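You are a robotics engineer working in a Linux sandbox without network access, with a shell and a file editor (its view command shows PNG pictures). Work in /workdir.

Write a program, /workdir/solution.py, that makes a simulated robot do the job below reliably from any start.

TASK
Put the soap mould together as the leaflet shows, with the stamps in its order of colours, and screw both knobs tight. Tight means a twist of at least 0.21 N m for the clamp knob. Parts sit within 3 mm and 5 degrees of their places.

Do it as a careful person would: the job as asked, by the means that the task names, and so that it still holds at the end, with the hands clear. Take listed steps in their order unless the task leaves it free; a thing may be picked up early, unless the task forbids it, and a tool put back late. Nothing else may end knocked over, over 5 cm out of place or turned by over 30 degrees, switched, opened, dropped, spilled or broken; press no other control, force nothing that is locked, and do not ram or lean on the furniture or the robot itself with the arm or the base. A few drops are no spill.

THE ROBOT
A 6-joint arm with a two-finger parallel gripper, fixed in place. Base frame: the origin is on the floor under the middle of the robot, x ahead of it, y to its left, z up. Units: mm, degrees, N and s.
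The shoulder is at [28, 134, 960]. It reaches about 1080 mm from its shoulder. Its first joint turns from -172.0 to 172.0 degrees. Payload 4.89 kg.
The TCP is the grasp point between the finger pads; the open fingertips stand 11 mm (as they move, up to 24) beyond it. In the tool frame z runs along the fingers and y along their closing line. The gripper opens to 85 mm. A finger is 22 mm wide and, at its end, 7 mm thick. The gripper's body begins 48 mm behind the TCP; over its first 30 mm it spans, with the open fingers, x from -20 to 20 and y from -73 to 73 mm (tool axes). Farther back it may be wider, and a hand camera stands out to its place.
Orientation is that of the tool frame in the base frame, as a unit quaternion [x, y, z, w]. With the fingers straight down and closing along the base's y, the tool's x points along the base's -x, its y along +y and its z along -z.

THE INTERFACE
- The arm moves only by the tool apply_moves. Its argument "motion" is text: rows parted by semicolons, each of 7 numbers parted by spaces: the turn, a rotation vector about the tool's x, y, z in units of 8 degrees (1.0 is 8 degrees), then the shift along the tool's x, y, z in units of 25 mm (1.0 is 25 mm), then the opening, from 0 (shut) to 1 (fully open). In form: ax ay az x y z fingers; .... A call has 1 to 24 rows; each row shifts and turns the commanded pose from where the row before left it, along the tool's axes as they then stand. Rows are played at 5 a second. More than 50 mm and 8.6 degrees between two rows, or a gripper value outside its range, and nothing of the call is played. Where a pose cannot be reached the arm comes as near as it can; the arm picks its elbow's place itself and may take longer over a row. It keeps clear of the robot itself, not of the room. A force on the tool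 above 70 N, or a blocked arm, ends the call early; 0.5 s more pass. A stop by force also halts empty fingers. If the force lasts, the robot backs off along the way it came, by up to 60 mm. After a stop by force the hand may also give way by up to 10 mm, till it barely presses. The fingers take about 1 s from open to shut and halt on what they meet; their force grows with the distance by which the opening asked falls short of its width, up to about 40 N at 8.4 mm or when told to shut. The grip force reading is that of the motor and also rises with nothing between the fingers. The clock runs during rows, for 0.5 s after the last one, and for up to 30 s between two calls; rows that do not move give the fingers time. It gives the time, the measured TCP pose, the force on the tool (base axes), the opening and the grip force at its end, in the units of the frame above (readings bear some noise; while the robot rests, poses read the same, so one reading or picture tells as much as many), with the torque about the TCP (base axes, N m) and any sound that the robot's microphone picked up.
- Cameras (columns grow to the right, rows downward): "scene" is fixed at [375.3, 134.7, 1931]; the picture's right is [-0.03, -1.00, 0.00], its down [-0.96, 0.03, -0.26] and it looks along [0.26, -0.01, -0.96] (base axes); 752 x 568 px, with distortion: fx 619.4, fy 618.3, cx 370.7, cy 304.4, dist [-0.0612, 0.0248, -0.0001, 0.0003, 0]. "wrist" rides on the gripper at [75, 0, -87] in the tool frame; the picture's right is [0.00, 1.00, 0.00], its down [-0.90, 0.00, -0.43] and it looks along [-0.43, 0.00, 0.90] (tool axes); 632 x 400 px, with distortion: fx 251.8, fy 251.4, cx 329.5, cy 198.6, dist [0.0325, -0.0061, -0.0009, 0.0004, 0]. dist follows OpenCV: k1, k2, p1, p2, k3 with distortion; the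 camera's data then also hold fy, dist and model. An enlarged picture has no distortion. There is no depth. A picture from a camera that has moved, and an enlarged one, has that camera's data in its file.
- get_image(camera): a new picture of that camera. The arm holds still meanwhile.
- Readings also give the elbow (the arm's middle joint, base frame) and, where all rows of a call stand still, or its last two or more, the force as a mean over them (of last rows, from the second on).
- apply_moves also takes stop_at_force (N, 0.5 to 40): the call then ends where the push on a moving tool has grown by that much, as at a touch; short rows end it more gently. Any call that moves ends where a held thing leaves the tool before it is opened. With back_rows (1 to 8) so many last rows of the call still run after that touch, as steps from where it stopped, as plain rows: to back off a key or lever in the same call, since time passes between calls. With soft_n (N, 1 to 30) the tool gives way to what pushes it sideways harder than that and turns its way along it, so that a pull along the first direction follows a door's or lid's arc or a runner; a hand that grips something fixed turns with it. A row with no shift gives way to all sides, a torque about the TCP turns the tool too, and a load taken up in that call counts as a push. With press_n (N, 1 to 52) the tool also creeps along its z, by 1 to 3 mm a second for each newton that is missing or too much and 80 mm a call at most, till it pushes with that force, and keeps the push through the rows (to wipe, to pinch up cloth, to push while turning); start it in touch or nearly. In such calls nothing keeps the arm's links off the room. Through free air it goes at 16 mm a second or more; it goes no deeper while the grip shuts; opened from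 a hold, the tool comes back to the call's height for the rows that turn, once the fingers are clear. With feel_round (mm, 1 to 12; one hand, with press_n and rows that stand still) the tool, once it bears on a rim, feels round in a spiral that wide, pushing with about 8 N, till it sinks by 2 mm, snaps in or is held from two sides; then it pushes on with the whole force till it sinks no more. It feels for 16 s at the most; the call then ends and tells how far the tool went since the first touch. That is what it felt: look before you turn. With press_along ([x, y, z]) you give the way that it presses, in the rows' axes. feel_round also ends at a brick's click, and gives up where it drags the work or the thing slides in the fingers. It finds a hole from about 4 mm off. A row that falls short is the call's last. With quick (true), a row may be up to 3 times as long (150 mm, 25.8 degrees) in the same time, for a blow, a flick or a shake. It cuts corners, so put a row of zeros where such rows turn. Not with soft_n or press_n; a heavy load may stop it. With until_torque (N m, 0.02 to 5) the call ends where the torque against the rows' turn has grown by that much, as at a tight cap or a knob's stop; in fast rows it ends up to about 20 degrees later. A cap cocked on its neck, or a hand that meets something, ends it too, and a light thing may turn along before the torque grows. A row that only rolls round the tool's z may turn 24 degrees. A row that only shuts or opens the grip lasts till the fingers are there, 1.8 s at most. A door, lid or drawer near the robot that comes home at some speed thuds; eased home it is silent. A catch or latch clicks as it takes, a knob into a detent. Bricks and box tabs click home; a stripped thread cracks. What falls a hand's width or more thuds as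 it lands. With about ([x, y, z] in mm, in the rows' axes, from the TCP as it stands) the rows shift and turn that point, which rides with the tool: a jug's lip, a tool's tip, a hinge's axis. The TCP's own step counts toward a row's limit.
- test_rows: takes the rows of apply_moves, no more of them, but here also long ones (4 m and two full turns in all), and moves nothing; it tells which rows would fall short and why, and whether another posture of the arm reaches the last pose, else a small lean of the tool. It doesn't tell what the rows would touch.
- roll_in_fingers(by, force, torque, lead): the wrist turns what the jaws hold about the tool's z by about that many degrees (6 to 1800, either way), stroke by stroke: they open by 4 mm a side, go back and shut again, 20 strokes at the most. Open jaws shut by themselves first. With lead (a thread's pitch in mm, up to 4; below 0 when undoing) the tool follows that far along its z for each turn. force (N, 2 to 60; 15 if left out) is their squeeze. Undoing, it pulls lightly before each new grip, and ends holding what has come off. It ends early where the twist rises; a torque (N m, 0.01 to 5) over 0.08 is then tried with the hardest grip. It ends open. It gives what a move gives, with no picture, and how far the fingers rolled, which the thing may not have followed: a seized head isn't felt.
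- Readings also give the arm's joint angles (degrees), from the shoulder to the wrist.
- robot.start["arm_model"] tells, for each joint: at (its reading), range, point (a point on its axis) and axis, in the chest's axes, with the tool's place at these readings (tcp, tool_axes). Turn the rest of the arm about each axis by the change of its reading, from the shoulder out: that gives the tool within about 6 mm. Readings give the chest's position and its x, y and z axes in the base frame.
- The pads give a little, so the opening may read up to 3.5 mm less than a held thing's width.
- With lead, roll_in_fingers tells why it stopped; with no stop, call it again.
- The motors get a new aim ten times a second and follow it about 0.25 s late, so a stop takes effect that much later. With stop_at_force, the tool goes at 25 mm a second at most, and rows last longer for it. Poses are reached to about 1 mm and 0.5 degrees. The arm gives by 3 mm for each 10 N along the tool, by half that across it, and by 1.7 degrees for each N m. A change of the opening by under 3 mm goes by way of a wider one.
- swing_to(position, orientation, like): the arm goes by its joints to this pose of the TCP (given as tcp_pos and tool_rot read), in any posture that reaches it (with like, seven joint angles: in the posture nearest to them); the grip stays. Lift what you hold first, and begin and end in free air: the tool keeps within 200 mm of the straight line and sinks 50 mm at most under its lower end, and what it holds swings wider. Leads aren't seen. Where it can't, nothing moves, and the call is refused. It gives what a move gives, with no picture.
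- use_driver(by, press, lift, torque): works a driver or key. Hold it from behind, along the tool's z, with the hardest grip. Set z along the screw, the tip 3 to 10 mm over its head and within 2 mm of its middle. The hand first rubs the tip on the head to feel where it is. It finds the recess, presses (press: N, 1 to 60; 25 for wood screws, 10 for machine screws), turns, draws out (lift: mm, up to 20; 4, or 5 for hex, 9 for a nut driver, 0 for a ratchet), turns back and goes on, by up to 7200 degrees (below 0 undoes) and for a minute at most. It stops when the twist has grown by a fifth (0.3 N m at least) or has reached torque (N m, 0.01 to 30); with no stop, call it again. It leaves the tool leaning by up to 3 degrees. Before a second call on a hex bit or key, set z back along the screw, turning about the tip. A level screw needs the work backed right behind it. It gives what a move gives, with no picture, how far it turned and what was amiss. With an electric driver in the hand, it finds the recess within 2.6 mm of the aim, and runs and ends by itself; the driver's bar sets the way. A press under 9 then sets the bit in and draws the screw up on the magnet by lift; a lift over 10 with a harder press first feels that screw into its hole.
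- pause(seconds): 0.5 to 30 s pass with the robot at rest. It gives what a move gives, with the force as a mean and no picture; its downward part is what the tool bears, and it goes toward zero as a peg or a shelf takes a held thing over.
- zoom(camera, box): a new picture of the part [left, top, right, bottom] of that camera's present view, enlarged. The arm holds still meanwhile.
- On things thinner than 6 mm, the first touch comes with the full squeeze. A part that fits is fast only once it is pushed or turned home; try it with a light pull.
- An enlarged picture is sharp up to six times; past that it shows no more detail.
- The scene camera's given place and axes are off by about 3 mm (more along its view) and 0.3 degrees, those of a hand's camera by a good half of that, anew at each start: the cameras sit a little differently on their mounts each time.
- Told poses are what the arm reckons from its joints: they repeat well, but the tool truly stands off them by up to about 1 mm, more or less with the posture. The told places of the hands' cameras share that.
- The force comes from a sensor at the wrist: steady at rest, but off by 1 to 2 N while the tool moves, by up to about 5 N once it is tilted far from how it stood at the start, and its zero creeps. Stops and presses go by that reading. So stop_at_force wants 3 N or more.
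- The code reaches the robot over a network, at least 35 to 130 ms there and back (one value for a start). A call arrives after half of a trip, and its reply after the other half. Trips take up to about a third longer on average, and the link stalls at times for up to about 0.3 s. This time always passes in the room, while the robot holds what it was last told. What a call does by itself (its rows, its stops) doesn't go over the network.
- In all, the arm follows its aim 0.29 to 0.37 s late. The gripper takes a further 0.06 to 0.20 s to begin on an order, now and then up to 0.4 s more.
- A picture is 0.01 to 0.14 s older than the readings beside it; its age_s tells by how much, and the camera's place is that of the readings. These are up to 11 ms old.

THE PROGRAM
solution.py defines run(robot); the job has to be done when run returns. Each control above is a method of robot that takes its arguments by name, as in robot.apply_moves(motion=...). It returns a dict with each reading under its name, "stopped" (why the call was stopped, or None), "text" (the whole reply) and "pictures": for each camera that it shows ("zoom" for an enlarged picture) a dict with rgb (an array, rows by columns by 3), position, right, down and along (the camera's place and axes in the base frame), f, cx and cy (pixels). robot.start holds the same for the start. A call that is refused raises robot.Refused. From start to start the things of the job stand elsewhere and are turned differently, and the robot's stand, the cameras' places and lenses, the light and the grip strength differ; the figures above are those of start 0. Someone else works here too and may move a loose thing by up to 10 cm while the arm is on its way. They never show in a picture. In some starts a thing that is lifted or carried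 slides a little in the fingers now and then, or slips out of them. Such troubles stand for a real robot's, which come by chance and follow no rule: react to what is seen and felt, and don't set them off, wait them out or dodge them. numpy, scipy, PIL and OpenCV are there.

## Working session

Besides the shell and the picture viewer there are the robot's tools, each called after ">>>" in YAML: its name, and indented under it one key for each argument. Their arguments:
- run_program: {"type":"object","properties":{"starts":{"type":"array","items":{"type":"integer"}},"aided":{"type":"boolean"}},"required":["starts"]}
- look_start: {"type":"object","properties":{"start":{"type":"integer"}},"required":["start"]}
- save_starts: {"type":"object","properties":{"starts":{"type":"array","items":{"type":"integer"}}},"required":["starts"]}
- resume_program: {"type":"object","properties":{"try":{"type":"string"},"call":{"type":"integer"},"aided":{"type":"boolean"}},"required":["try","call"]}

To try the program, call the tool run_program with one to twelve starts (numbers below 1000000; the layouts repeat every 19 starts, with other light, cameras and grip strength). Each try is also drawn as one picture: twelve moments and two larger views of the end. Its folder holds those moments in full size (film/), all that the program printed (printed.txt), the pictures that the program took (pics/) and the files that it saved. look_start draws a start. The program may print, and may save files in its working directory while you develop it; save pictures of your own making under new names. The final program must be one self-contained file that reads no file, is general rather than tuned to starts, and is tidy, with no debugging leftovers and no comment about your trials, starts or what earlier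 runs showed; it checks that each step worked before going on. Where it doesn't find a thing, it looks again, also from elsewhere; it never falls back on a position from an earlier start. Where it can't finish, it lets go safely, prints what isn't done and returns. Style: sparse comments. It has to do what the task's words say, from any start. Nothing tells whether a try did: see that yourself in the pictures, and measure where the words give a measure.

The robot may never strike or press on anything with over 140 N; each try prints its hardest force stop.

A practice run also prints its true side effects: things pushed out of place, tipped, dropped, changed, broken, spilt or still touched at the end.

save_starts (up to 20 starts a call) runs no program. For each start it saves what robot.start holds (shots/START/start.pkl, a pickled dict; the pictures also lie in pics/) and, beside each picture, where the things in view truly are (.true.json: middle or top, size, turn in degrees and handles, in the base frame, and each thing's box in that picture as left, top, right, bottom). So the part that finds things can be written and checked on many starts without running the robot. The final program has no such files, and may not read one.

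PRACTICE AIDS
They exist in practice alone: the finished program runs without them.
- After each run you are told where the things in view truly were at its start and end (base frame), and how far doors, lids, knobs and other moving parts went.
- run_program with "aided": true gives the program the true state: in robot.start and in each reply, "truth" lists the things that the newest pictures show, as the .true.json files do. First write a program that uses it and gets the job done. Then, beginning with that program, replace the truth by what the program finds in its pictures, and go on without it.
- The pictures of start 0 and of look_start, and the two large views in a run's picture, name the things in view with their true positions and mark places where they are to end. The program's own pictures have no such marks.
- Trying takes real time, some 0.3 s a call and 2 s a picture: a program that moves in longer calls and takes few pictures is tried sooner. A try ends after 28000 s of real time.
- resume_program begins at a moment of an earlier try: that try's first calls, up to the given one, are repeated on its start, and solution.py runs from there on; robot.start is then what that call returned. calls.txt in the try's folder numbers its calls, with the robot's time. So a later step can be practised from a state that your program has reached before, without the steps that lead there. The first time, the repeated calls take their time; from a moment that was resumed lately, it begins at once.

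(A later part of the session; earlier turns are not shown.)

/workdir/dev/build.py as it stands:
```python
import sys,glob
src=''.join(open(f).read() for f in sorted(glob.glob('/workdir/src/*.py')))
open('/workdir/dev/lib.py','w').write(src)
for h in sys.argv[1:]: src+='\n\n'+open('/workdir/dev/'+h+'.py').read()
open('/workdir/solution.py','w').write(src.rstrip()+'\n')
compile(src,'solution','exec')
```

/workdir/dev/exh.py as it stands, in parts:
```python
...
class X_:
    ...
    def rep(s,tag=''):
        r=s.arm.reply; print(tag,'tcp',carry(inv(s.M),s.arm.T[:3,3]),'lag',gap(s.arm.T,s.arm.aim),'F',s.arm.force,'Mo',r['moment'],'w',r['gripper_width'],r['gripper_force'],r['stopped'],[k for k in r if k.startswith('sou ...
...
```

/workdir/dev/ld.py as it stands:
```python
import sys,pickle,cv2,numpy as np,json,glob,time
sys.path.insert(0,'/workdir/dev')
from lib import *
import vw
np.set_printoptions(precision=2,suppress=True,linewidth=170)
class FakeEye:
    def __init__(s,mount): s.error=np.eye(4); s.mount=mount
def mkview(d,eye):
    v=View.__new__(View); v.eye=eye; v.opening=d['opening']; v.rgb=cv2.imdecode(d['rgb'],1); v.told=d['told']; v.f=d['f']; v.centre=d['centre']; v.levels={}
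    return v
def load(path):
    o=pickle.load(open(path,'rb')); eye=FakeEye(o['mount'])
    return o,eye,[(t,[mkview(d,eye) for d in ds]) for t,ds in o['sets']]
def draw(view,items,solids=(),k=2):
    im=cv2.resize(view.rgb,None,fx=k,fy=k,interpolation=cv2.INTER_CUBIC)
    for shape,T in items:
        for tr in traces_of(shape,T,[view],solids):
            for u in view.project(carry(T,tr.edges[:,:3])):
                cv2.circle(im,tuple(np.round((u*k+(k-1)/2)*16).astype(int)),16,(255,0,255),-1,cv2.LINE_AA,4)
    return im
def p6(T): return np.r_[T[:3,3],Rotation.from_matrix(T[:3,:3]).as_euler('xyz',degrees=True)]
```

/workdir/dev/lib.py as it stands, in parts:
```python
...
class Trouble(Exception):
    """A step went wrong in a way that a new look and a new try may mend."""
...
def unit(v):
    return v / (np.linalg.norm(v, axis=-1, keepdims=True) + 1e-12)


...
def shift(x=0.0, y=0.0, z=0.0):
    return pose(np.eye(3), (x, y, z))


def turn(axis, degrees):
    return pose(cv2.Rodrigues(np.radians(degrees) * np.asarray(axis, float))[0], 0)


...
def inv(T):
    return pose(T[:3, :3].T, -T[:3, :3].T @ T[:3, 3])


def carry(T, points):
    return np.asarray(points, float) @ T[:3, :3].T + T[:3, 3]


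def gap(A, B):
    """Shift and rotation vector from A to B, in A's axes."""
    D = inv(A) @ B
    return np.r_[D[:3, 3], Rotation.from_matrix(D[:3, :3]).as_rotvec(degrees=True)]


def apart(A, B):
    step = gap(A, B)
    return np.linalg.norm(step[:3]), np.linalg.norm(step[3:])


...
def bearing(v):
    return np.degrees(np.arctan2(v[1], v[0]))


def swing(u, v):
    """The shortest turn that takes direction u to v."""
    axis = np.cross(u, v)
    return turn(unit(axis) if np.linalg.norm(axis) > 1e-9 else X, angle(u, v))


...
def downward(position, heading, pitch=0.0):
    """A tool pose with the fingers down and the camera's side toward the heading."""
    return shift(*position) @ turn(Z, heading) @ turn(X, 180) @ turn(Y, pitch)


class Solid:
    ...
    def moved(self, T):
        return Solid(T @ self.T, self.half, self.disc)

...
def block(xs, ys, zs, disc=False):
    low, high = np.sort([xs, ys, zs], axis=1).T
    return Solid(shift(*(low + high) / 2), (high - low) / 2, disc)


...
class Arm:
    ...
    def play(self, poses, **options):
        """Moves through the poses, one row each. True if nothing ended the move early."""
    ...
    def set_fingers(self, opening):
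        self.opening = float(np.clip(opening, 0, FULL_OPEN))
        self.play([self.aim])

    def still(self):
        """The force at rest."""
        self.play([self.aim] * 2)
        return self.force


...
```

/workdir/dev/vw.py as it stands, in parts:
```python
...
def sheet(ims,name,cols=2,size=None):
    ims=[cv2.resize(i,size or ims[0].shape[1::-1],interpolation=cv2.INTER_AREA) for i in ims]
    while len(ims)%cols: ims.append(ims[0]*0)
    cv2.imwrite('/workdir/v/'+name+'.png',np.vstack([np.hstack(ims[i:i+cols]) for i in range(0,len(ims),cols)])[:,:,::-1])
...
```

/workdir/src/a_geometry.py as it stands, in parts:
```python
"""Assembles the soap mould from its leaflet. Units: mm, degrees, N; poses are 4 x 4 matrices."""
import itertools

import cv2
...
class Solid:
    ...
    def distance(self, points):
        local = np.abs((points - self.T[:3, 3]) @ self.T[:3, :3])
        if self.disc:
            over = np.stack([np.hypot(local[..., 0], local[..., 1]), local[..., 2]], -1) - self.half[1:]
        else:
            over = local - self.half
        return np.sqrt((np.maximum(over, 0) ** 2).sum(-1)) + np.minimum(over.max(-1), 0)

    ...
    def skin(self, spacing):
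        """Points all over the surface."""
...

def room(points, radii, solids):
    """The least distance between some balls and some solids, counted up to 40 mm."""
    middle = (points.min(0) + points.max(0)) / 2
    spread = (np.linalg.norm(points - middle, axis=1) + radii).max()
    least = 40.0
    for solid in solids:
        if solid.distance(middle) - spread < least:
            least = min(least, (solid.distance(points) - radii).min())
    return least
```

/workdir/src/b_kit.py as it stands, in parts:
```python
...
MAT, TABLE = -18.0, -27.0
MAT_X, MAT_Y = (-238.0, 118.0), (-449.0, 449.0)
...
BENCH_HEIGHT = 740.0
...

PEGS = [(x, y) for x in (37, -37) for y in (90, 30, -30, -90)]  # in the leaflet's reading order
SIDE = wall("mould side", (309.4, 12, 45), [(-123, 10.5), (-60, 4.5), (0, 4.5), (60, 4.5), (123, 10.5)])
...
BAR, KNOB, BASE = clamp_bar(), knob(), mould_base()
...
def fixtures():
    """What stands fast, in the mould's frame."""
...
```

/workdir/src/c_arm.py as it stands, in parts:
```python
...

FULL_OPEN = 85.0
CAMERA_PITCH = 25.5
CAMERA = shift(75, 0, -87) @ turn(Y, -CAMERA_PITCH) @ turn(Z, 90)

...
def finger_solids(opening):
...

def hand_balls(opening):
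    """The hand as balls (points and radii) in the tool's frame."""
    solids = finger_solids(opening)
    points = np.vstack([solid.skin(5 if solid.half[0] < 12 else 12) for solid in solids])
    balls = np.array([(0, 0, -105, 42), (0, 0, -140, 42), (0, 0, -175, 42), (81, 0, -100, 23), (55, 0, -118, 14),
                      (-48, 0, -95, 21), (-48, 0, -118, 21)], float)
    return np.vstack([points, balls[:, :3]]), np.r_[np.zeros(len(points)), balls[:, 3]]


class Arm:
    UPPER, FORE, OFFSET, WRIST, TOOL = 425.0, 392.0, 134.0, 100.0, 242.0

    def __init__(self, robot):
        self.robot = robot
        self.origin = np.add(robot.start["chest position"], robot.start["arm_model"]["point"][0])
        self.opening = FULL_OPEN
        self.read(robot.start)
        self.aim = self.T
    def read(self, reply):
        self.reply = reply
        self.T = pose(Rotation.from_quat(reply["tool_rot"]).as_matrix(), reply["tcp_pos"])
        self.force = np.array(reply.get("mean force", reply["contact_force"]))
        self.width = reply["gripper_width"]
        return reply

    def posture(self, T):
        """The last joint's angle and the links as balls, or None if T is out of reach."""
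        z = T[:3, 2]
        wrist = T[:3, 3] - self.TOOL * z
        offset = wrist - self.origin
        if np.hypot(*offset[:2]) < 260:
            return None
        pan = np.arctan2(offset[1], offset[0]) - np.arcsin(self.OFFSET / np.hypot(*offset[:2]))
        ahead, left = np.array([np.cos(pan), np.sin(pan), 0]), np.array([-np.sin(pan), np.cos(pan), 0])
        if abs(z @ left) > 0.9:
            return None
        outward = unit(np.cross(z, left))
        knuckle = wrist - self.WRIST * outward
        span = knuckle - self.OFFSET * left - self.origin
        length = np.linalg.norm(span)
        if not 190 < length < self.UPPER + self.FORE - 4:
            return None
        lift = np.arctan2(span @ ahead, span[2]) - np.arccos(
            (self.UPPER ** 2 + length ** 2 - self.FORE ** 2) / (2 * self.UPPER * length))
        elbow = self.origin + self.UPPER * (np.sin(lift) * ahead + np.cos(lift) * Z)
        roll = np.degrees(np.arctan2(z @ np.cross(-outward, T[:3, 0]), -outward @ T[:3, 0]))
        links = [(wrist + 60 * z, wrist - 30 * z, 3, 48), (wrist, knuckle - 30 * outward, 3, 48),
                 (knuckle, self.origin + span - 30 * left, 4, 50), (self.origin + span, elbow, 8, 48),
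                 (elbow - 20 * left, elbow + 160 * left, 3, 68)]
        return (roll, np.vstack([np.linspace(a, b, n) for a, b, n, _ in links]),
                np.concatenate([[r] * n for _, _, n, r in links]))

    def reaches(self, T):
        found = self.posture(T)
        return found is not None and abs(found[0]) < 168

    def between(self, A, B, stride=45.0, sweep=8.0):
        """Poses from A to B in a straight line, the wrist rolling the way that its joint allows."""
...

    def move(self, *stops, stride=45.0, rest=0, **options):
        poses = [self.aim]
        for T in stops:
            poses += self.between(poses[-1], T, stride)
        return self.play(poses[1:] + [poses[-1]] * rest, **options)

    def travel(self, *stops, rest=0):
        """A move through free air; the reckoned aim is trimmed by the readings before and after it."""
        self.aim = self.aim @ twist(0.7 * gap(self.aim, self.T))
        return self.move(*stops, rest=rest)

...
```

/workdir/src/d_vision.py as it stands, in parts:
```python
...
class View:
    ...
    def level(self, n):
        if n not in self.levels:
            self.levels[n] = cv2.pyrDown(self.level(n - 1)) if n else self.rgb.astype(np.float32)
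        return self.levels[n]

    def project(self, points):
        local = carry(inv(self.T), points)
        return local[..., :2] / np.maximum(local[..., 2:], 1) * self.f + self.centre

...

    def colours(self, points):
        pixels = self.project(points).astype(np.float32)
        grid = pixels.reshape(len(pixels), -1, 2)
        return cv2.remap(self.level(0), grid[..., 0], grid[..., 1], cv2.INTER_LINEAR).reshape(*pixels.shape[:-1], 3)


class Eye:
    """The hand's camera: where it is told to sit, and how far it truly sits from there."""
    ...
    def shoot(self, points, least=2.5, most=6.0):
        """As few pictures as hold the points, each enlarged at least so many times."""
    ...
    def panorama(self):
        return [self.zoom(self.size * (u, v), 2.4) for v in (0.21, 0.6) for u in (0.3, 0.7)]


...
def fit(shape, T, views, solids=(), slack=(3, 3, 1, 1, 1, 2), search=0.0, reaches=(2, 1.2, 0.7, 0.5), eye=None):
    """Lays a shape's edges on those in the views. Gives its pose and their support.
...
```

View /workdir/runs/015_start10/film.png

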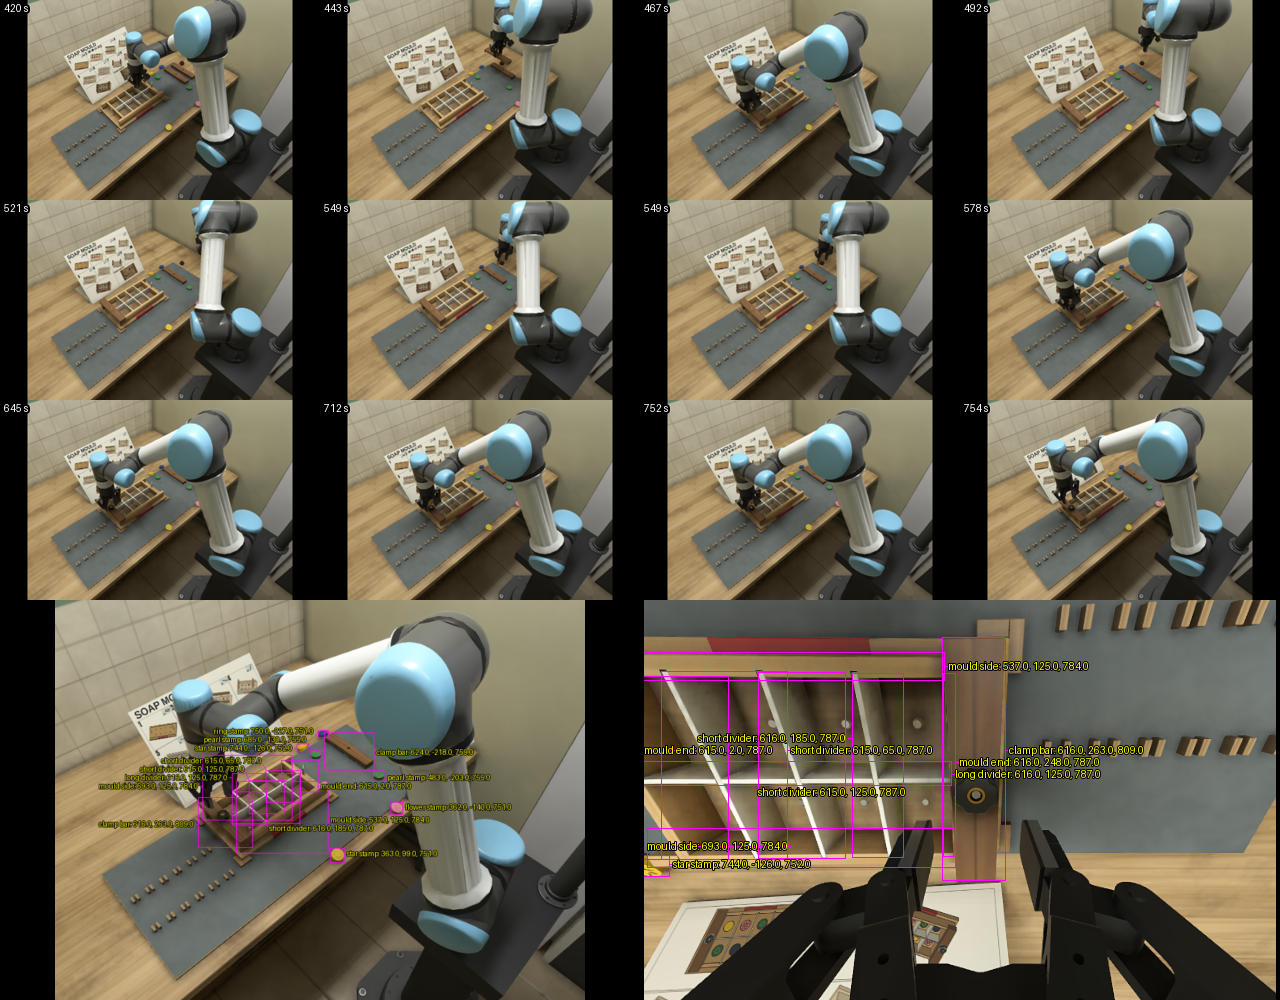

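```bash
cd /workdir; ls runs/015_start10 runs/015_start10/film; cat runs/015_start10/*.txt | grep -i -E "knob|turn" | head
```

```text
runs/015_start10:
calls.txt
film
film.png
pics
printed.txt
solution.py

runs/015_start10/film:
00_420s.png
01_443s.png
02_467s.png
03_492s.png
04_521s.png
05_549s.png
06_549s.png
07_578s.png
08_645s.png
09_712s.png
10_752s.png
11_754s.png
look knob [-0.15  0.03  0.28 -0.84  0.97  1.49] 0.95
```

```bash
cd /workdir
cat > dev/e6.py <<'E'
def run(robot):
    x=X_(robot,'knob'); arm=x.arm; M=x.M; eye=x.eye; arm.aim=arm.T; arm.opening=arm.width
    arm.set_fingers(0); arm.still(); x.rep('grip'); T0=arm.T
    for k in range(1,45):
        arm.play([T0@turn(Z,1.0*k if k<20 else 20+3*(k-20))]*2); r=arm.reply
        print(k,round(gap(T0,arm.T)[5],1),r['moment'][2],r['gripper_width'],r['stopped'],[l for l in r['text'].split('\n') if 'sound' in l or 'heard' in l or 'crack' in l],end=' | ')
E
python dev/build.py exh exi e6
```

```text
(no output)
```

>>> resume_program:
  try: "015_start10"
  call: 366

```text
start 10: the program ran to its end; ended at 807 s after 46 calls; force stops 0; side effects: mould knob0 is still touched; picture: runs/016_start10/film.png
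truly, at the start (base frame, mm): mould side middle [467.0, 125.0, 771.0], turned -90.0 degrees; mould end middle [555.0, 340.0, 769.0], turned 0.0 degrees; clamp bar middle [615.0, -225.0, 759.0], turned -90.0 degrees; mould side middle [415.0, 125.0, 771.0], turned -90.0 degrees; mould end middle [555.0, 384.0, 769.0], turned 0.0 degrees; clamp bar middle [615.0, -291.0, 759.0], turned -90.0 degrees; long divider middle [555.0, 427.0, 769.0], turned 0.0 degrees; short divider middle [555.0, 466.0, 769.0], turned 0.0 degrees; short divider middle [555.0, 505.0, 769.0], turned 0.0 degrees; short divider middle [555.0, 544.0, 769.0], turned 0.0 degrees; flower stamp middle [362.0, -140.0, 751.0], turned -2.0 degrees; star stamp middle [364.0, 99.0, 752.0], turned 98.0 degrees; ring stamp middle [363.0, -211.0, 751.0], turned -37.0 degrees; pearl stamp middle [685.0, -130.0, 755.0], turned 75.0 degrees; ring stamp middle [749.0, -227.0, 751.0], turned 45.0 degrees; pearl stamp middle [483.0, -203.0, 755.0], turned -27.0 degrees
truly, at the end (base frame, mm): mould side middle [693.0, 125.0, 784.0], turned 90.0 degrees; clamp bar middle [615.0, 263.0, 809.0], turned -90.0 degrees; mould side middle [537.0, 125.0, 784.0], turned -90.0 degrees; mould end middle [615.0, 2.0, 787.0], turned 0.0 degrees; clamp bar middle [624.0, -218.0, 759.0], turned -91.0 degrees; long divider middle [615.0, 125.0, 787.0], turned 90.0 degrees; short divider middle [615.0, 185.0, 787.0], turned 0.0 degrees; short divider middle [615.0, 125.0, 787.0], turned 0.0 degrees; short divider middle [615.0, 65.0, 787.0], turned 0.0 degrees; flower stamp middle [361.0, -140.0, 751.0], turned -2.0 degrees; star stamp middle [363.0, 99.0, 751.0], turned 99.0 degrees; pearl stamp middle [685.0, -130.0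, 755.0], turned 75.0 degrees; ring stamp middle [750.0, -227.0, 751.0], turned 45.0 degrees; pearl stamp middle [483.0, -203.0, 755.0], turned -27.0 degrees; star stamp middle [744.0, -126.0, 752.0], turned 130.0 degrees; clamp knob middle [615.0, 264.0, 828.0], turned -33.0 degrees
grip tcp [  1.4  138.98  79.58] lag [ 0.    0.    0.   -0.   -0.   -0.11] F [ 0.46  0.47 -0.25] Mo [0.26, 0.16, -0.21] w 29.7 24.5 None []
1 0.6 0.21 29.7 None [] | 2 1.5 0.32 29.7 None [] | 3 2.5 0.33 29.7 None [] | 4 3.4 0.45 29.7 None [] | 5 4.2 0.5 29.9 None [] | 6 5.3 0.49 29.9 None [] | 7 6.2 0.51 29.9 None [] | 8 7.2 0.52 29.9 None [] | 9 8.3 0.5 29.9 None [] | 10 9.3 0.48 30.4 None [] | 11 10.2 0.46 30.4 None [] | 12 11.2 0.49 30.4 None [] | 13 12.4 0.42 30.8 None [] | 14 13.3 0.4 30.8 None [] | 15 14.2 0.47 30.8 None [] | 16 15.3 0.48 30.8 None [] | 17 16.3 0.35 31.2 None [] | 18 17.4 0.39 31.2 None [] | 19 18.3 0.33 31.2 None [] | 20 19.3 0.31 31.2 None [] | 21 22.5 0.34 31.7 None [] | 22 25.6 0.35 31.7 None [] | 23 28.6 0.28 31.9 None [] | 24 31.7 0.25 31.9 None [] | 25 34.7 0.18 31.9 None [] | 26 37.6 0.15 31.7 None [] | 27 40.8 0.08 31.7 None [] | 28 43.7 0.09 31.2 None [] | 29 47.1 0.01 30.8 None [] | 30 50.0 -0.05 29.9 None [] | 31 52.7 0.22 29.7 None [] | 32 55.2 0.49 29.9 None [] | 33 58.2 0.45 30.4 None [] | 34 61.4 0.36 30.8 None [] | 35 64.5 0.44 31.2 None [] | 36 67.4 0.37 31.7 None [] | 37 70.5 0.32 31.7 None [] | 38 73.7 0.3 31.9 None [] | 39 76.5 0.28 31.9 None [] | 40 79.8 0.24 31.9 None [] | 41 82.6 0.17 31.9 None [] | 42 86.0 0.13 31.7 None [] | 43 89.0 0.09 31.2 None [] | 44 91.9 0.05 30.8 None [] |
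```

```bash
cd /workdir
python - <<'E'
s=open('src/a_geometry.py').read()
a=s.index("def room(points")
s=s[:a]+'''class Obstacles:
    def __init__(self, solids):
        self.solids = solids
        self.poses, self.halves = np.array([s.T for s in solids]), np.array([s.half for s in solids])

    def room(self, points, radii=0.0):
        """The least distance to some balls, counted up to 30 mm."""
        middle = (points.min(0) + points.max(0)) / 2
        spread = (np.linalg.norm(points - middle, axis=1) + radii).max()
        local = np.einsum("ni,nij->nj", middle - self.poses[:, :3, 3], self.poses[:, :3, :3])
        bounds = np.linalg.norm(np.maximum(np.abs(local) - self.halves, 0), axis=1) - spread
        least = 30.0
        for index in np.argsort(bounds):
            if bounds[index] > least or least < -3:
                break
            least = min(least, (self.solids[index].distance(points) - radii).min())
        return least


'''
s=s.replace("import itertools\n","import functools\nimport itertools\n")
open('src/a_geometry.py','w').write(s)
s=open('src/c_arm.py').read()
a=s.index("def hand_balls"); b=s.index("class Arm")
s=s[:a]+'''@functools.lru_cache(None)
def hand_balls(opening):
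    """The fingers and the rest of the hand, each as points and radii in the tool's frame."""
    solids = finger_solids(opening)
    fingers = np.vstack([solid.skin(5) for solid in solids if solid.half[0] < 12])
    links = np.vstack([solid.skin(12) for solid in solids if solid.half[0] >= 12])
    balls = np.array([(0, 0, -105, 45), (0, 0, -140, 45), (0, 0, -175, 45), (81, 0, -100, 26), (55, 0, -118, 17),
                      (-48, 0, -95, 24), (-48, 0, -118, 24)], float)
    return (fingers, 0.0), (links, 2.0), (balls[:, :3], balls[:, 3])


'''+s[b:]
open('src/c_arm.py','w').write(s)
E
cat > /tmp/a.py <<'E'
from ld import *
for s in range(19):
    st=pickle.load(open('/workdir/shots/%d/start.pkl'%s,'rb')); print(s,st['tcp_pos'],st['tool_rot'],st['gripper_width'],st['pictures']['wrist']['rgb'].shape,round(st['pictures']['wrist']['f']),st['arm_model']['point'][0],st['chest position'])
vw.sheet([pickle.load(open('/workdir/shots/%d/start.pkl'%s,'rb'))['pictures']['wrist']['rgb'] for s in range(19)],'s1',5,(316,200))
E
python dev/build.py; ./py /tmp/a.py
```

```text
0 [444.1, 229.1, 1085.6] [0.0, 1.0, 0.0, 0.001] 85.1 (400, 632, 3) 252 [60.0, 0.0, 0.0] [-0.1, 0.1, 959.9]
1 [558.8, -43.0, 1098.8] [0.0, 1.0, 0.0, 0.0] 85.3 (400, 632, 3) 252 [60.0, 0.0, 0.0] [0.0, -0.1, 959.8]
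2 [129.4, 501.2, 1067.4] [0.0, 1.0, 0.0, 0.0] 85.3 (400, 632, 3) 252 [60.0, 0.0, 0.0] [-0.0, 0.0, 959.9]
3 [558.8, 31.5, 1065.8] [-0.001, 1.0, 0.001, -0.002] 85.3 (400, 632, 3) 252 [60.0, 0.0, 0.0] [-0.1, -0.1, 960.1]
4 [555.6, 75.2, 1070.7] [0.001, 1.0, 0.0, 0.0] 85.2 (400, 632, 3) 252 [60.0, 0.0, 0.0] [0.0, -0.1, 959.9]
5 [516.2, 90.2, 1086.2] [-0.001, 1.0, 0.0, 0.001] 85.2 (400, 632, 3) 252 [60.0, 0.0, 0.0] [0.2, -0.0, 960.2]
6 [291.8, 452.3, 1003.1] [0.0, 1.0, 0.0, -0.001] 85.3 (400, 632, 3) 252 [60.0, 0.0, 0.0] [-0.0, 0.1, 960.0]
7 [572.6, -111.8, 1019.0] [0.0, 1.0, 0.0, 0.0] 85.3 (400, 632, 3) 252 [60.0, 0.0, 0.0] [0.2, -0.1, 959.9]
8 [414.0, 286.4, 1074.1] [0.0, 1.0, 0.0, 0.001] 85.1 (400, 632, 3) 252 [60.0, 0.0, 0.0] [0.1, 0.0, 960.1]
9 [532.5, 175.4, 1001.9] [0.0, 1.0, 0.0, 0.0] 85.2 (400, 632, 3) 252 [60.0, 0.0, 0.0] [-0.0, 0.0, 960.2]
10 [457.7, -254.4, 1049.1] [0.0, 1.0, 0.0, 0.0] 85.1 (400, 632, 3) 252 [60.0, 0.0, 0.0] [-0.1, 0.0, 960.0]
11 [572.6, -17.0, 1048.2] [0.001, 1.0, 0.001, 0.0] 85.0 (400, 632, 3) 252 [60.0, 0.0, 0.0] [0.1, 0.2, 960.0]
12 [289.8, 332.7, 1081.4] [-0.001, 1.0, 0.0, 0.0] 85.3 (400, 632, 3) 252 [60.0, 0.0, 0.0] [0.0, 0.0, 960.0]
13 [295.3, 573.1, 1080.1] [0.001, 1.0, 0.0, 0.0] 85.1 (400, 632, 3) 252 [60.0, 0.0, 0.0] [-0.1, 0.1, 959.7]
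14 [393.1, 288.1, 1042.4] [-0.001, 1.0, 0.0, -0.001] 85.2 (400, 632, 3) 252 [60.0, 0.0, 0.0] [-0.0, 0.1, 960.0]
15 [283.5, 428.5, 1068.2] [-0.001, 1.0, 0.0, 0.0] 85.1 (400, 632, 3) 252 [60.0, 0.0, 0.0] [-0.0, -0.0, 960.1]
16 [557.0, -61.8, 1060.5] [0.0, 1.0, 0.0, 0.0] 85.1 (400, 632, 3) 252 [60.0, 0.0, 0.0] [0.0, -0.2, 960.0]
17 [430.5, 323.0, 990.4] [0.0, 1.0, -0.001, -0.001] 85.2 (400, 632, 3) 252 [60.0, 0.0, 0.0] [-0.1, -0.0, 959.9]
18 [502.3, -238.6, 1080.0] [0.0, 1.0, -0.001, 0.0] 85.0 (400, 632, 3) 252 [60.0, 0.0, 0.0] [-0.1, 0.0, 960.0]
```

View /workdir/v/s1.png

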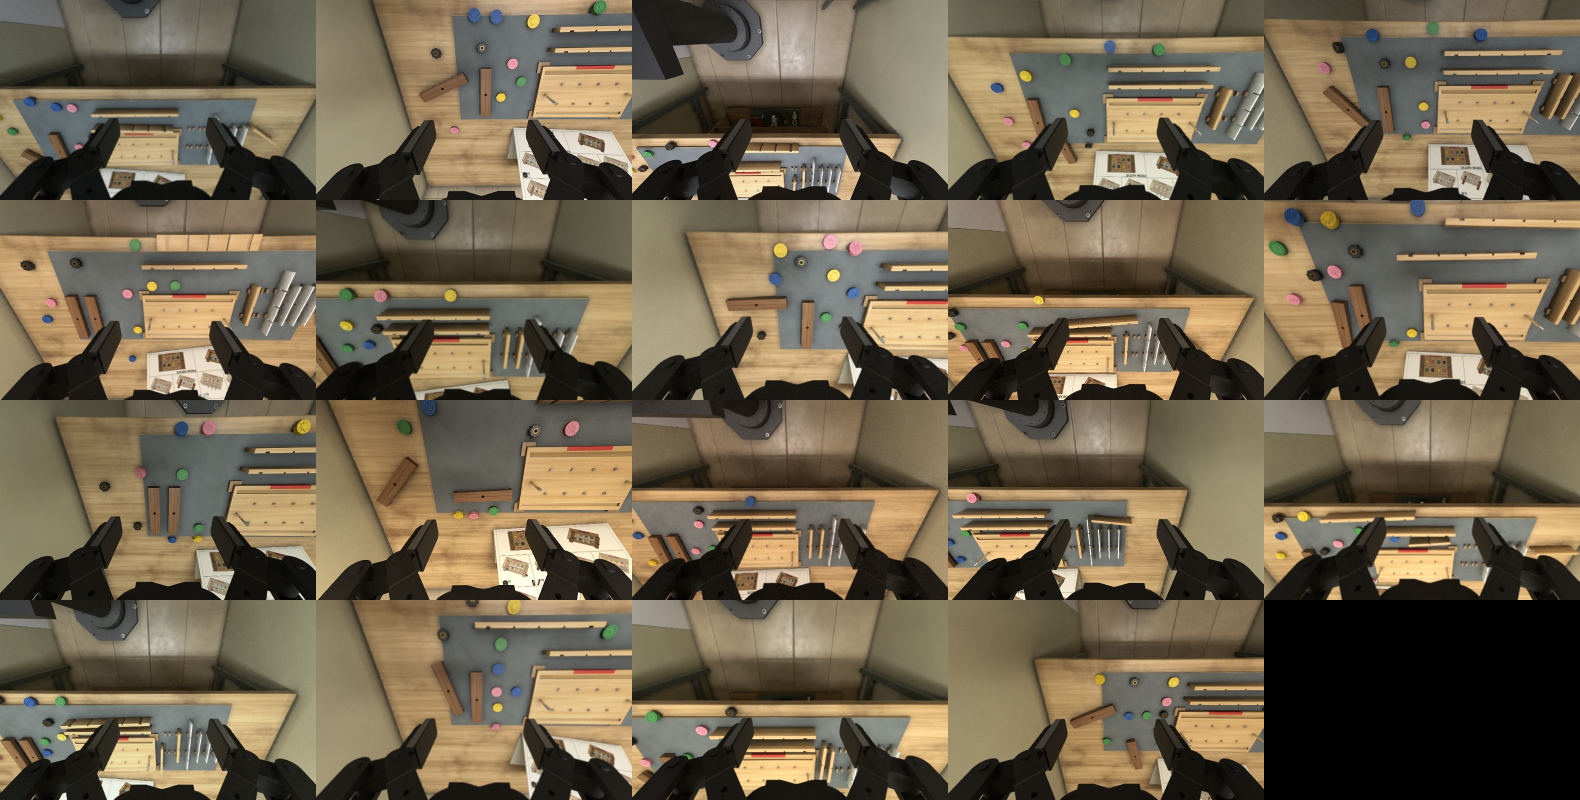

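```bash
cd /workdir; cat > src/e_bench.py <<'E'
# ---------------------------------------------------------------- the bench and the ways across it

class Part:
    def __init__(self, shape, T):
        self.shape, self.T, self.fitted = shape, T, False

    @property
    def solid(self):
        return self.shape.solid.moved(self.T)


def floor_at(point):
    """The height of what lies under a point of the mould's frame."""
    if abs(point[0]) < BASE.size[0] / 2 and abs(point[1]) < BASE.size[1] / 2:
        return 0.0
    return MAT if MAT_X[0] < point[0] < MAT_X[1] and MAT_Y[0] < point[1] < MAT_Y[1] else TABLE


class Bench:
    """What is known to stand within reach."""

    def __init__(self, arm):
        self.arm = arm
        self.mould = self.frame = self.held = self.hold = None
        self.fixed = [block((300, 1400), (-900, 1100), (0, BENCH_HEIGHT + 100))]
        self.parts = []

    def set_mould(self, T):
        self.mould = T
        self.frame = shift(*T[:3, 3]) @ turn(Z, bearing(T[:3, 0]))
        self.fixed = [solid.moved(self.frame) for solid in fixtures() + [LEAFLET_ROOM]]

    def set_leaflet(self, T):
        self.fixed[-1] = block((-214, 214), (-150, 152), (-130, 3)).moved(T)

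    def local(self, points):
        return carry(inv(self.frame), points)

    def solids(self, *without):
        return self.fixed + [part.solid for part in self.parts if part not in without and part is not self.held]

    def room(self, T, obstacles, opening, load=None):
        """How much room the hand, its load and the arm have with the tool at T."""
        posture = self.arm.posture(T)
        if posture is None or abs(posture[0]) > ROLL_LIMIT:
            return -np.inf
        groups = hand_balls(round(opening)) + (() if load is None else ((load, 0.0),))
        least = 30.0
        for points, radii in groups:
            least = min(least, obstacles.room(carry(T, points), radii))
            if least < -3:
                return least
        return min(least, obstacles.room(posture[1], posture[2] + 12))

    def route(self, goal):
        """The corners of the lowest clear way from the tool's place to the goal."""
        arm, obstacles = self.arm, Obstacles(self.solids())
        opening = max(arm.width, arm.opening)
        load = carry(self.hold, self.held.shape.solid.skin(6)) if self.held else None

        def clear(A, B, margin):
            return all(self.room(T, obstacles, opening, load) > margin for T in arm.between(A, B, 14))

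        start = arm.aim
        tight = [min(self.room(T, obstacles, opening, load), 8) - 1.5 for T in (start, goal)]
        low = max(start[2, 3], goal[2, 3])
        if min(tight) > 6 and clear(start, goal, 20):
            return [goal]
        for pull, detour in ((0, False), (0.7, False), (0, True), (0.7, True)):
            for lift in (0, 12, 25, 40, 60, 85, 120, 170, 230):
                corners = []
                for T in (start, goal):
                    rise = low + lift - T[2, 3]
                    corners.append(shift(*(rise * Z + pull * rise * unit((arm.origin - T[:3, 3]) * (1, 1, 0)))) @ T)
                if detour:
                    corners.insert(1, downward((550, 180, low + lift), 190))
                if (all(clear(A, B, 11) for A, B in zip(corners, corners[1:]))
                        and clear(start, corners[0], tight[0]) and clear(corners[-1], goal, tight[1])):
                    return corners + [goal]
        raise Trouble("there is no clear way for the hand")

    def go(self, goal, rest=1):
        if not self.arm.travel(*self.route(goal), rest=rest):
            raise Trouble("the move ended early: %s" % (self.arm.reply["stopped"] or "out of reach"))

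    def vantage(self, target, distance, lean, around=0.0, above=12.0):
        """A clear tool pose from which the camera sees the target at this distance and lean from upright.

        around is the side that it looks from, 0 being the robot's; above is the sight line's angle to the fingers.
        """
        obstacles = Obstacles(self.solids())
        toward = bearing(self.arm.origin - target) % 360
        wanted = (turn(Z, toward + around) @ turn(Y, lean))[:3, 2]
        spare = (turn(Z, toward) @ turn(Y, 55))[:3, 2]
        for share, stretch, heading in itertools.product(np.linspace(0, 1, 11), (1, 1.25), (0, -35, 35)):
            away = unit(wanted + share * (spare - wanted))
            T = downward((0, 0, 0), toward + heading)
            T = swing((T @ turn(Y, -above))[:3, 2], -away) @ T
            T = shift(*(target + stretch * distance * away - carry(T, CAMERA[:3, 3]))) @ T
            if self.room(T, obstacles, self.arm.opening) > 18:
                return T
        raise Trouble("there is no clear place to look from")
E
python - <<'E'
s=open('src/c_arm.py').read()
s=s.replace("FULL_OPEN = 85.0\n","FULL_OPEN = 85.0\nROLL_LIMIT = 167.0\n")
s=s.replace('''    def reaches(self, T):
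        found = self.posture(T)
        return found is not None and abs(found[0]) < 168

''','''    def reaches(self, T):
        found = self.posture(T)
        return found is not None and abs(found[0]) < ROLL_LIMIT

''')
s=s.replace("self.UPPER + self.FORE - 4","self.UPPER + self.FORE - 8")
a=s.index("    def move(self"); b=s.index("    def travel")
s=s[:a]+'''    def move(self, *stops, stride=45.0, rest=0, **options):
        poses, last = [], self.aim
        for T in stops:
            if max(apart(last, T)) > 0.01:
                poses += poses[-1:] + self.between(last, T, stride)
            last = T
        return self.play((poses or [last]) + [last] * rest, **options)

'''+s[b:]
open('src/c_arm.py','w').write(s)
s=open('src/b_kit.py').read()
s=s.replace("KIT = {","LEAFLET_ROOM = block((135, 400), (-290, 290), (TABLE, 235))  # where the leaflet may stand\nKIT = {")
s=s.replace("LEAFLET_ROOM = block((135, 400), (-290, 290), (TABLE, 235))","LEAFLET_ROOM = block((-290, 290), (-150, 170), (-200, 35)).moved(leaflet_pose(150, 0, 0))")
s=s.replace("PEGS = [",'''def leaflet_pose(x, y, yaw):
    """The leaflet standing with the middle of its foot at x, y; its own x runs to the right, its y up."""
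    return shift(x, y, TABLE) @ turn(Z, yaw - 90) @ turn(X, 59) @ shift(y=148.5)


PEGS = [''')
open('src/b_kit.py','w').write(s)
E
cat > src/f_find.py <<'E'
# ---------------------------------------------------------------- finding things

class Mosaic:
    """The pictures from one place, laid out on a level plane; rows run along its x, columns along its y."""

    def __init__(self, views, frame, xs, ys):
        self.views, self.frame, self.corner = views, frame, np.array([xs[0], ys[0]], float)
        self.eye = carry(inv(frame), views[0].T[:3, 3])
        size = int(ys[1] - ys[0]), int(xs[1] - xs[0])
        total, weight = np.zeros(size[::-1] + (3,), np.float32), np.zeros(size[::-1], np.float32)
        for view in views:
            plane = inv(view.T) @ frame @ shift(*self.corner)
            lens = np.array([[view.f, 0, view.centre[0]], [0, view.f, view.centre[1]], [0, 0, 1]])
            warp = functools.partial(cv2.warpPerspective, M=lens @ plane[:3, [1, 0, 3]], dsize=size,
                                     flags=cv2.INTER_LINEAR | cv2.WARP_INVERSE_MAP)
            ahead = np.add.outer(plane[2, 0] * np.arange(size[1]), plane[2, 1] * np.arange(size[0])) + plane[2, 3] > 0
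            share = warp(cv2.distanceTransform(view.free(), cv2.DIST_L1, 3)) * ahead
            total += warp(view.level(0)) * share[..., None]
            weight += share
        self.valid = weight > 1
        self.rgb = total / np.maximum(weight, 1e-3)[..., None]

    def place(self, pixel, height):
        """The point at this height that shows at this row and column."""
        point = np.r_[self.corner + pixel, 0]
        return self.eye + (point - self.eye) * (1 - height / self.eye[2])


def hsv(rgb):
    """Hue in degrees, saturation and value."""
    rgb = np.asarray(rgb, np.float32)
    return np.moveaxis(cv2.cvtColor(rgb.reshape(-1, 1, 3) + 1, cv2.COLOR_RGB2HSV).reshape(rgb.shape), -1, 0)


def patches(mask, least):
    """The pixels of each connected patch."""
    labels, _ = ndimage.label(cv2.morphologyEx(mask.astype(np.uint8), cv2.MORPH_OPEN, np.ones((3, 3))))
    found = [np.argwhere(labels[box] == n + 1) + (box[0].start, box[1].start)
             for n, box in enumerate(ndimage.find_objects(labels))]
    return [pixels for pixels in found if len(pixels) >= least]


def find_base(views):
    """The base's pose, by its red mark."""
    mosaic = Mosaic(views, shift(z=BENCH_HEIGHT - TABLE), (250, 1100), (-450, 900))
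    hue, saturation, _ = hsv(mosaic.rgb)
    for pixels in patches(mosaic.valid & (np.abs((hue + 182) % 360 - 180) < 16) & (saturation > 0.35), 500):
        middle = pixels.mean(0)
        spread, axes = np.linalg.eigh(np.cov(pixels.T))
        width, length = np.sqrt(12 * spread)
        if width < 16 and 100 < length < 135:
            place = carry(mosaic.frame, mosaic.place(middle, 0))
            T = shift(*place) @ turn(Z, bearing(axes[:, 0] * np.sign(axes[:, 0] @ place[:2]))) @ shift(x=93)
            T, backing = fit(BASE, T, views, slack=(6, 6, 6, 0.3, 0.3, 2), search=8, reaches=(5, 3, 2, 1))
            if backing > 0.5:
                return T
    return None
E
python - <<'E'
s=open('/workdir/src/d_vision.py').read()
s=s.replace('''    def colours(self''','''    def free(self):
        """A mask of the pixels that the fingers leave free."""
        mask = np.pad(np.ones(np.array(self.rgb.shape[:2]) - 2, np.uint8), 1)
        for solid in finger_solids(self.opening)[1:]:
            if solid.T[2, 3] > -70:
                outline = self.project(carry(self.tool, solid.skin(200)))
                hull = cv2.convexHull(np.clip(outline, -9000, 9000).astype(np.int32))
                cv2.fillConvexPoly(mask, hull, 0)
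                cv2.polylines(mask, [hull], True, 0, int(self.f / 40))
        return mask

    def colours(self''')
open('/workdir/src/d_vision.py','w').write(s)
E
cat > src/h_job.py <<'E'
# ---------------------------------------------------------------- the job

class Job:
    def __init__(self, robot):
        self.robot = robot
        self.arm = Arm(robot)
        self.eye = Eye(robot, self.arm)
        self.bench = Bench(self.arm)

    def aim_camera(self, place, heading, pitch):
        """Takes the camera to a place in the mould's frame, or as near to it as there is room."""
        bench = self.bench
        obstacles = Obstacles(bench.solids())
        place, home = carry(bench.frame, place), np.array([520, bench.frame[1, 3], place[2] + bench.frame[2, 3]])
        for share in np.linspace(0, 1, 31):
            T = downward((0, 0, 0), heading + bearing(bench.frame[:3, 0]), pitch - 45 * share * (pitch > 0))
            T = shift(*(place + share * (home - place) - carry(T, CAMERA[:3, 3]))) @ T
            if bench.room(T, obstacles, self.arm.opening) > 22:
                return bench.go(T)
        raise Trouble("there is no clear place to look from")

    def find_mould(self):
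        for place in ((580, 220, 1200), (680, 220, 1150), (500, 50, 1150), (500, 400, 1150)):
            self.bench.go(downward(place, 180, 5))
            T = find_base(self.eye.panorama())
            if T is not None:
                self.bench.set_mould(T)
                return
        raise Trouble("the base is not to be seen")

    def calibrate(self):
        """Looks at the base from several sides, which gives both its pose and the camera's seat on the hand."""
        T, views = self.bench.mould, []
        for place, heading, pitch in (((-110, 0, 290), 180, 0), ((-40, 110, 250), 115, 0), ((-60, 0, 230), 180, 12),
                                      ((-40, -110, 250), 255, 0), ((-190, 0, 260), 180, -12)):
            self.aim_camera(place, heading, pitch)
            views += self.eye.shoot(carry(T, BASE.edges[:, :3]), 2.2)
        T, _ = fit(BASE, T, views[:2], slack=(5, 5, 3, 0.3, 0.3, 2), search=5, reaches=(3, 2, 1))
        T, backing = fit(BASE, T, views, slack=(5, 5, 3, 0.3, 0.3, 2), reaches=(4, 3, 2, 1.2, 0.7, 0.5, 0.5), eye=self.eye)
        if backing < 0.65:
            raise Trouble("the base does not look as it should")
        self.bench.set_mould(T)
        self.base_views = views
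E
cat > dev/collect.py <<'E'
import pickle
def run(robot):
    job=Job(robot); arm,eye,bench=job.arm,job.eye,job.bench; out={'sets':[]}
    def keep(tag,views):
        out['sets'].append((tag,[dict(rgb=cv2.imencode('.png',v.rgb)[1],told=v.told,f=v.f,centre=v.centre,opening=v.opening) for v in views]))
    job.find_mould(); a=bench.mould; job.calibrate(); keep('cal',job.base_views[:2]); out['M']=bench.mould; print(np.round(gap(a,bench.mould),1),np.round(gap(np.eye(4),eye.error),2))
    job.aim_camera((-90,0,400),180,-28); keep('leaflet',eye.shoot(carry(bench.frame,[(x,y,z) for x,z in ((140,-27),(370,240)) for y in (-290,290)]),1.0)+eye.shoot(carry(bench.frame,[(x,y,z) for x,z in ((150,-27),(260,60)) for y in (-230,20)]),1.0))
    for x,y in ((-170,0),(-170,380),(40,380),(40,0),(40,-380),(-170,-380)):
        job.aim_camera((x,y,450),180,10); keep('survey',eye.panorama())
    out['mount']=eye.mount; out['error']=eye.error; out['truth']=robot.start['truth']
    pickle.dump(out,open('survey.pkl','wb'))
E
python dev/build.py collect; cat > /tmp/a.py <<'E'
from ld import *
for s in (0,3):
    o,eye,sets=load('/workdir/runs/009_start%d/survey.pkl'%s)
    t=time.time(); T=find_base(sets[0][1]); print(p6(T),time.time()-t)
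m=Mosaic(sets[6][1],o['M'],(-300,300),(-680,680)); cv2.imwrite('/workdir/v/s1.png',(m.rgb*m.valid[...,None])[...,::-1])
E
./py /tmp/a.py
```

```text
[814.98 123.16 763.2   -0.02   0.14   0.18] 0.4067821502685547
[761.52 172.46 767.79  -0.03   0.19   0.17] 0.3100883960723877[ WARN:0@2.311] global loadsave.cpp:1063 imwrite_ Unsupported depth image for selected encoder is fallbacked to CV_8U.
```

View /workdir/v/s1.png

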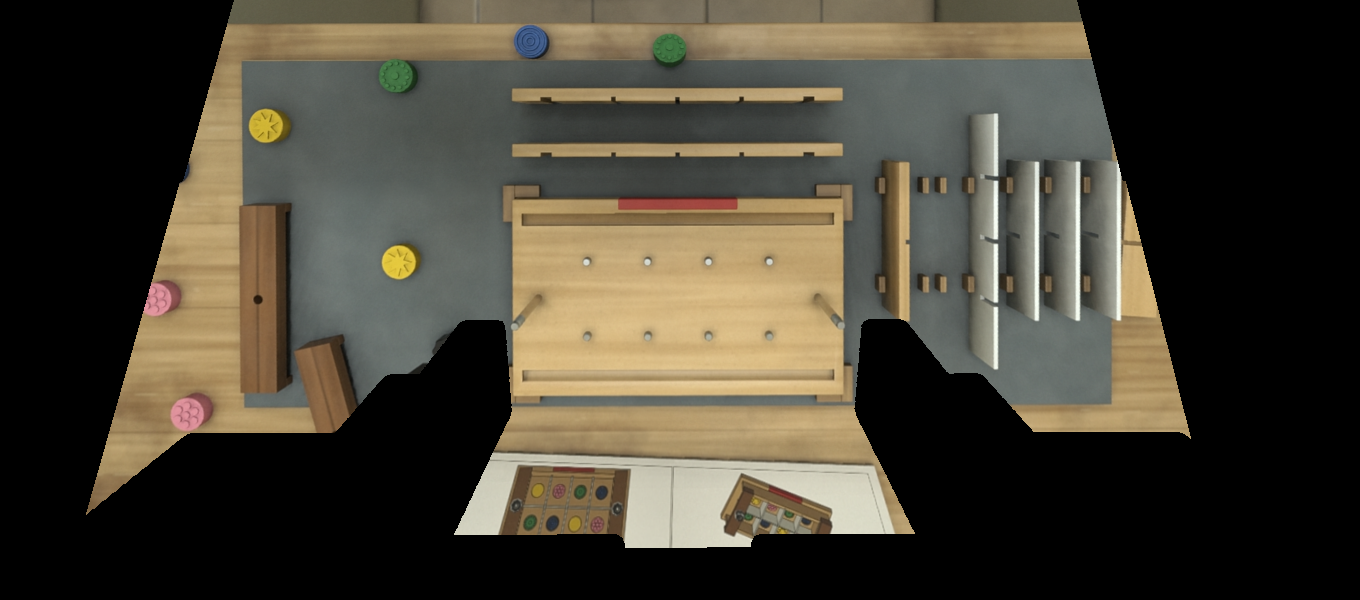

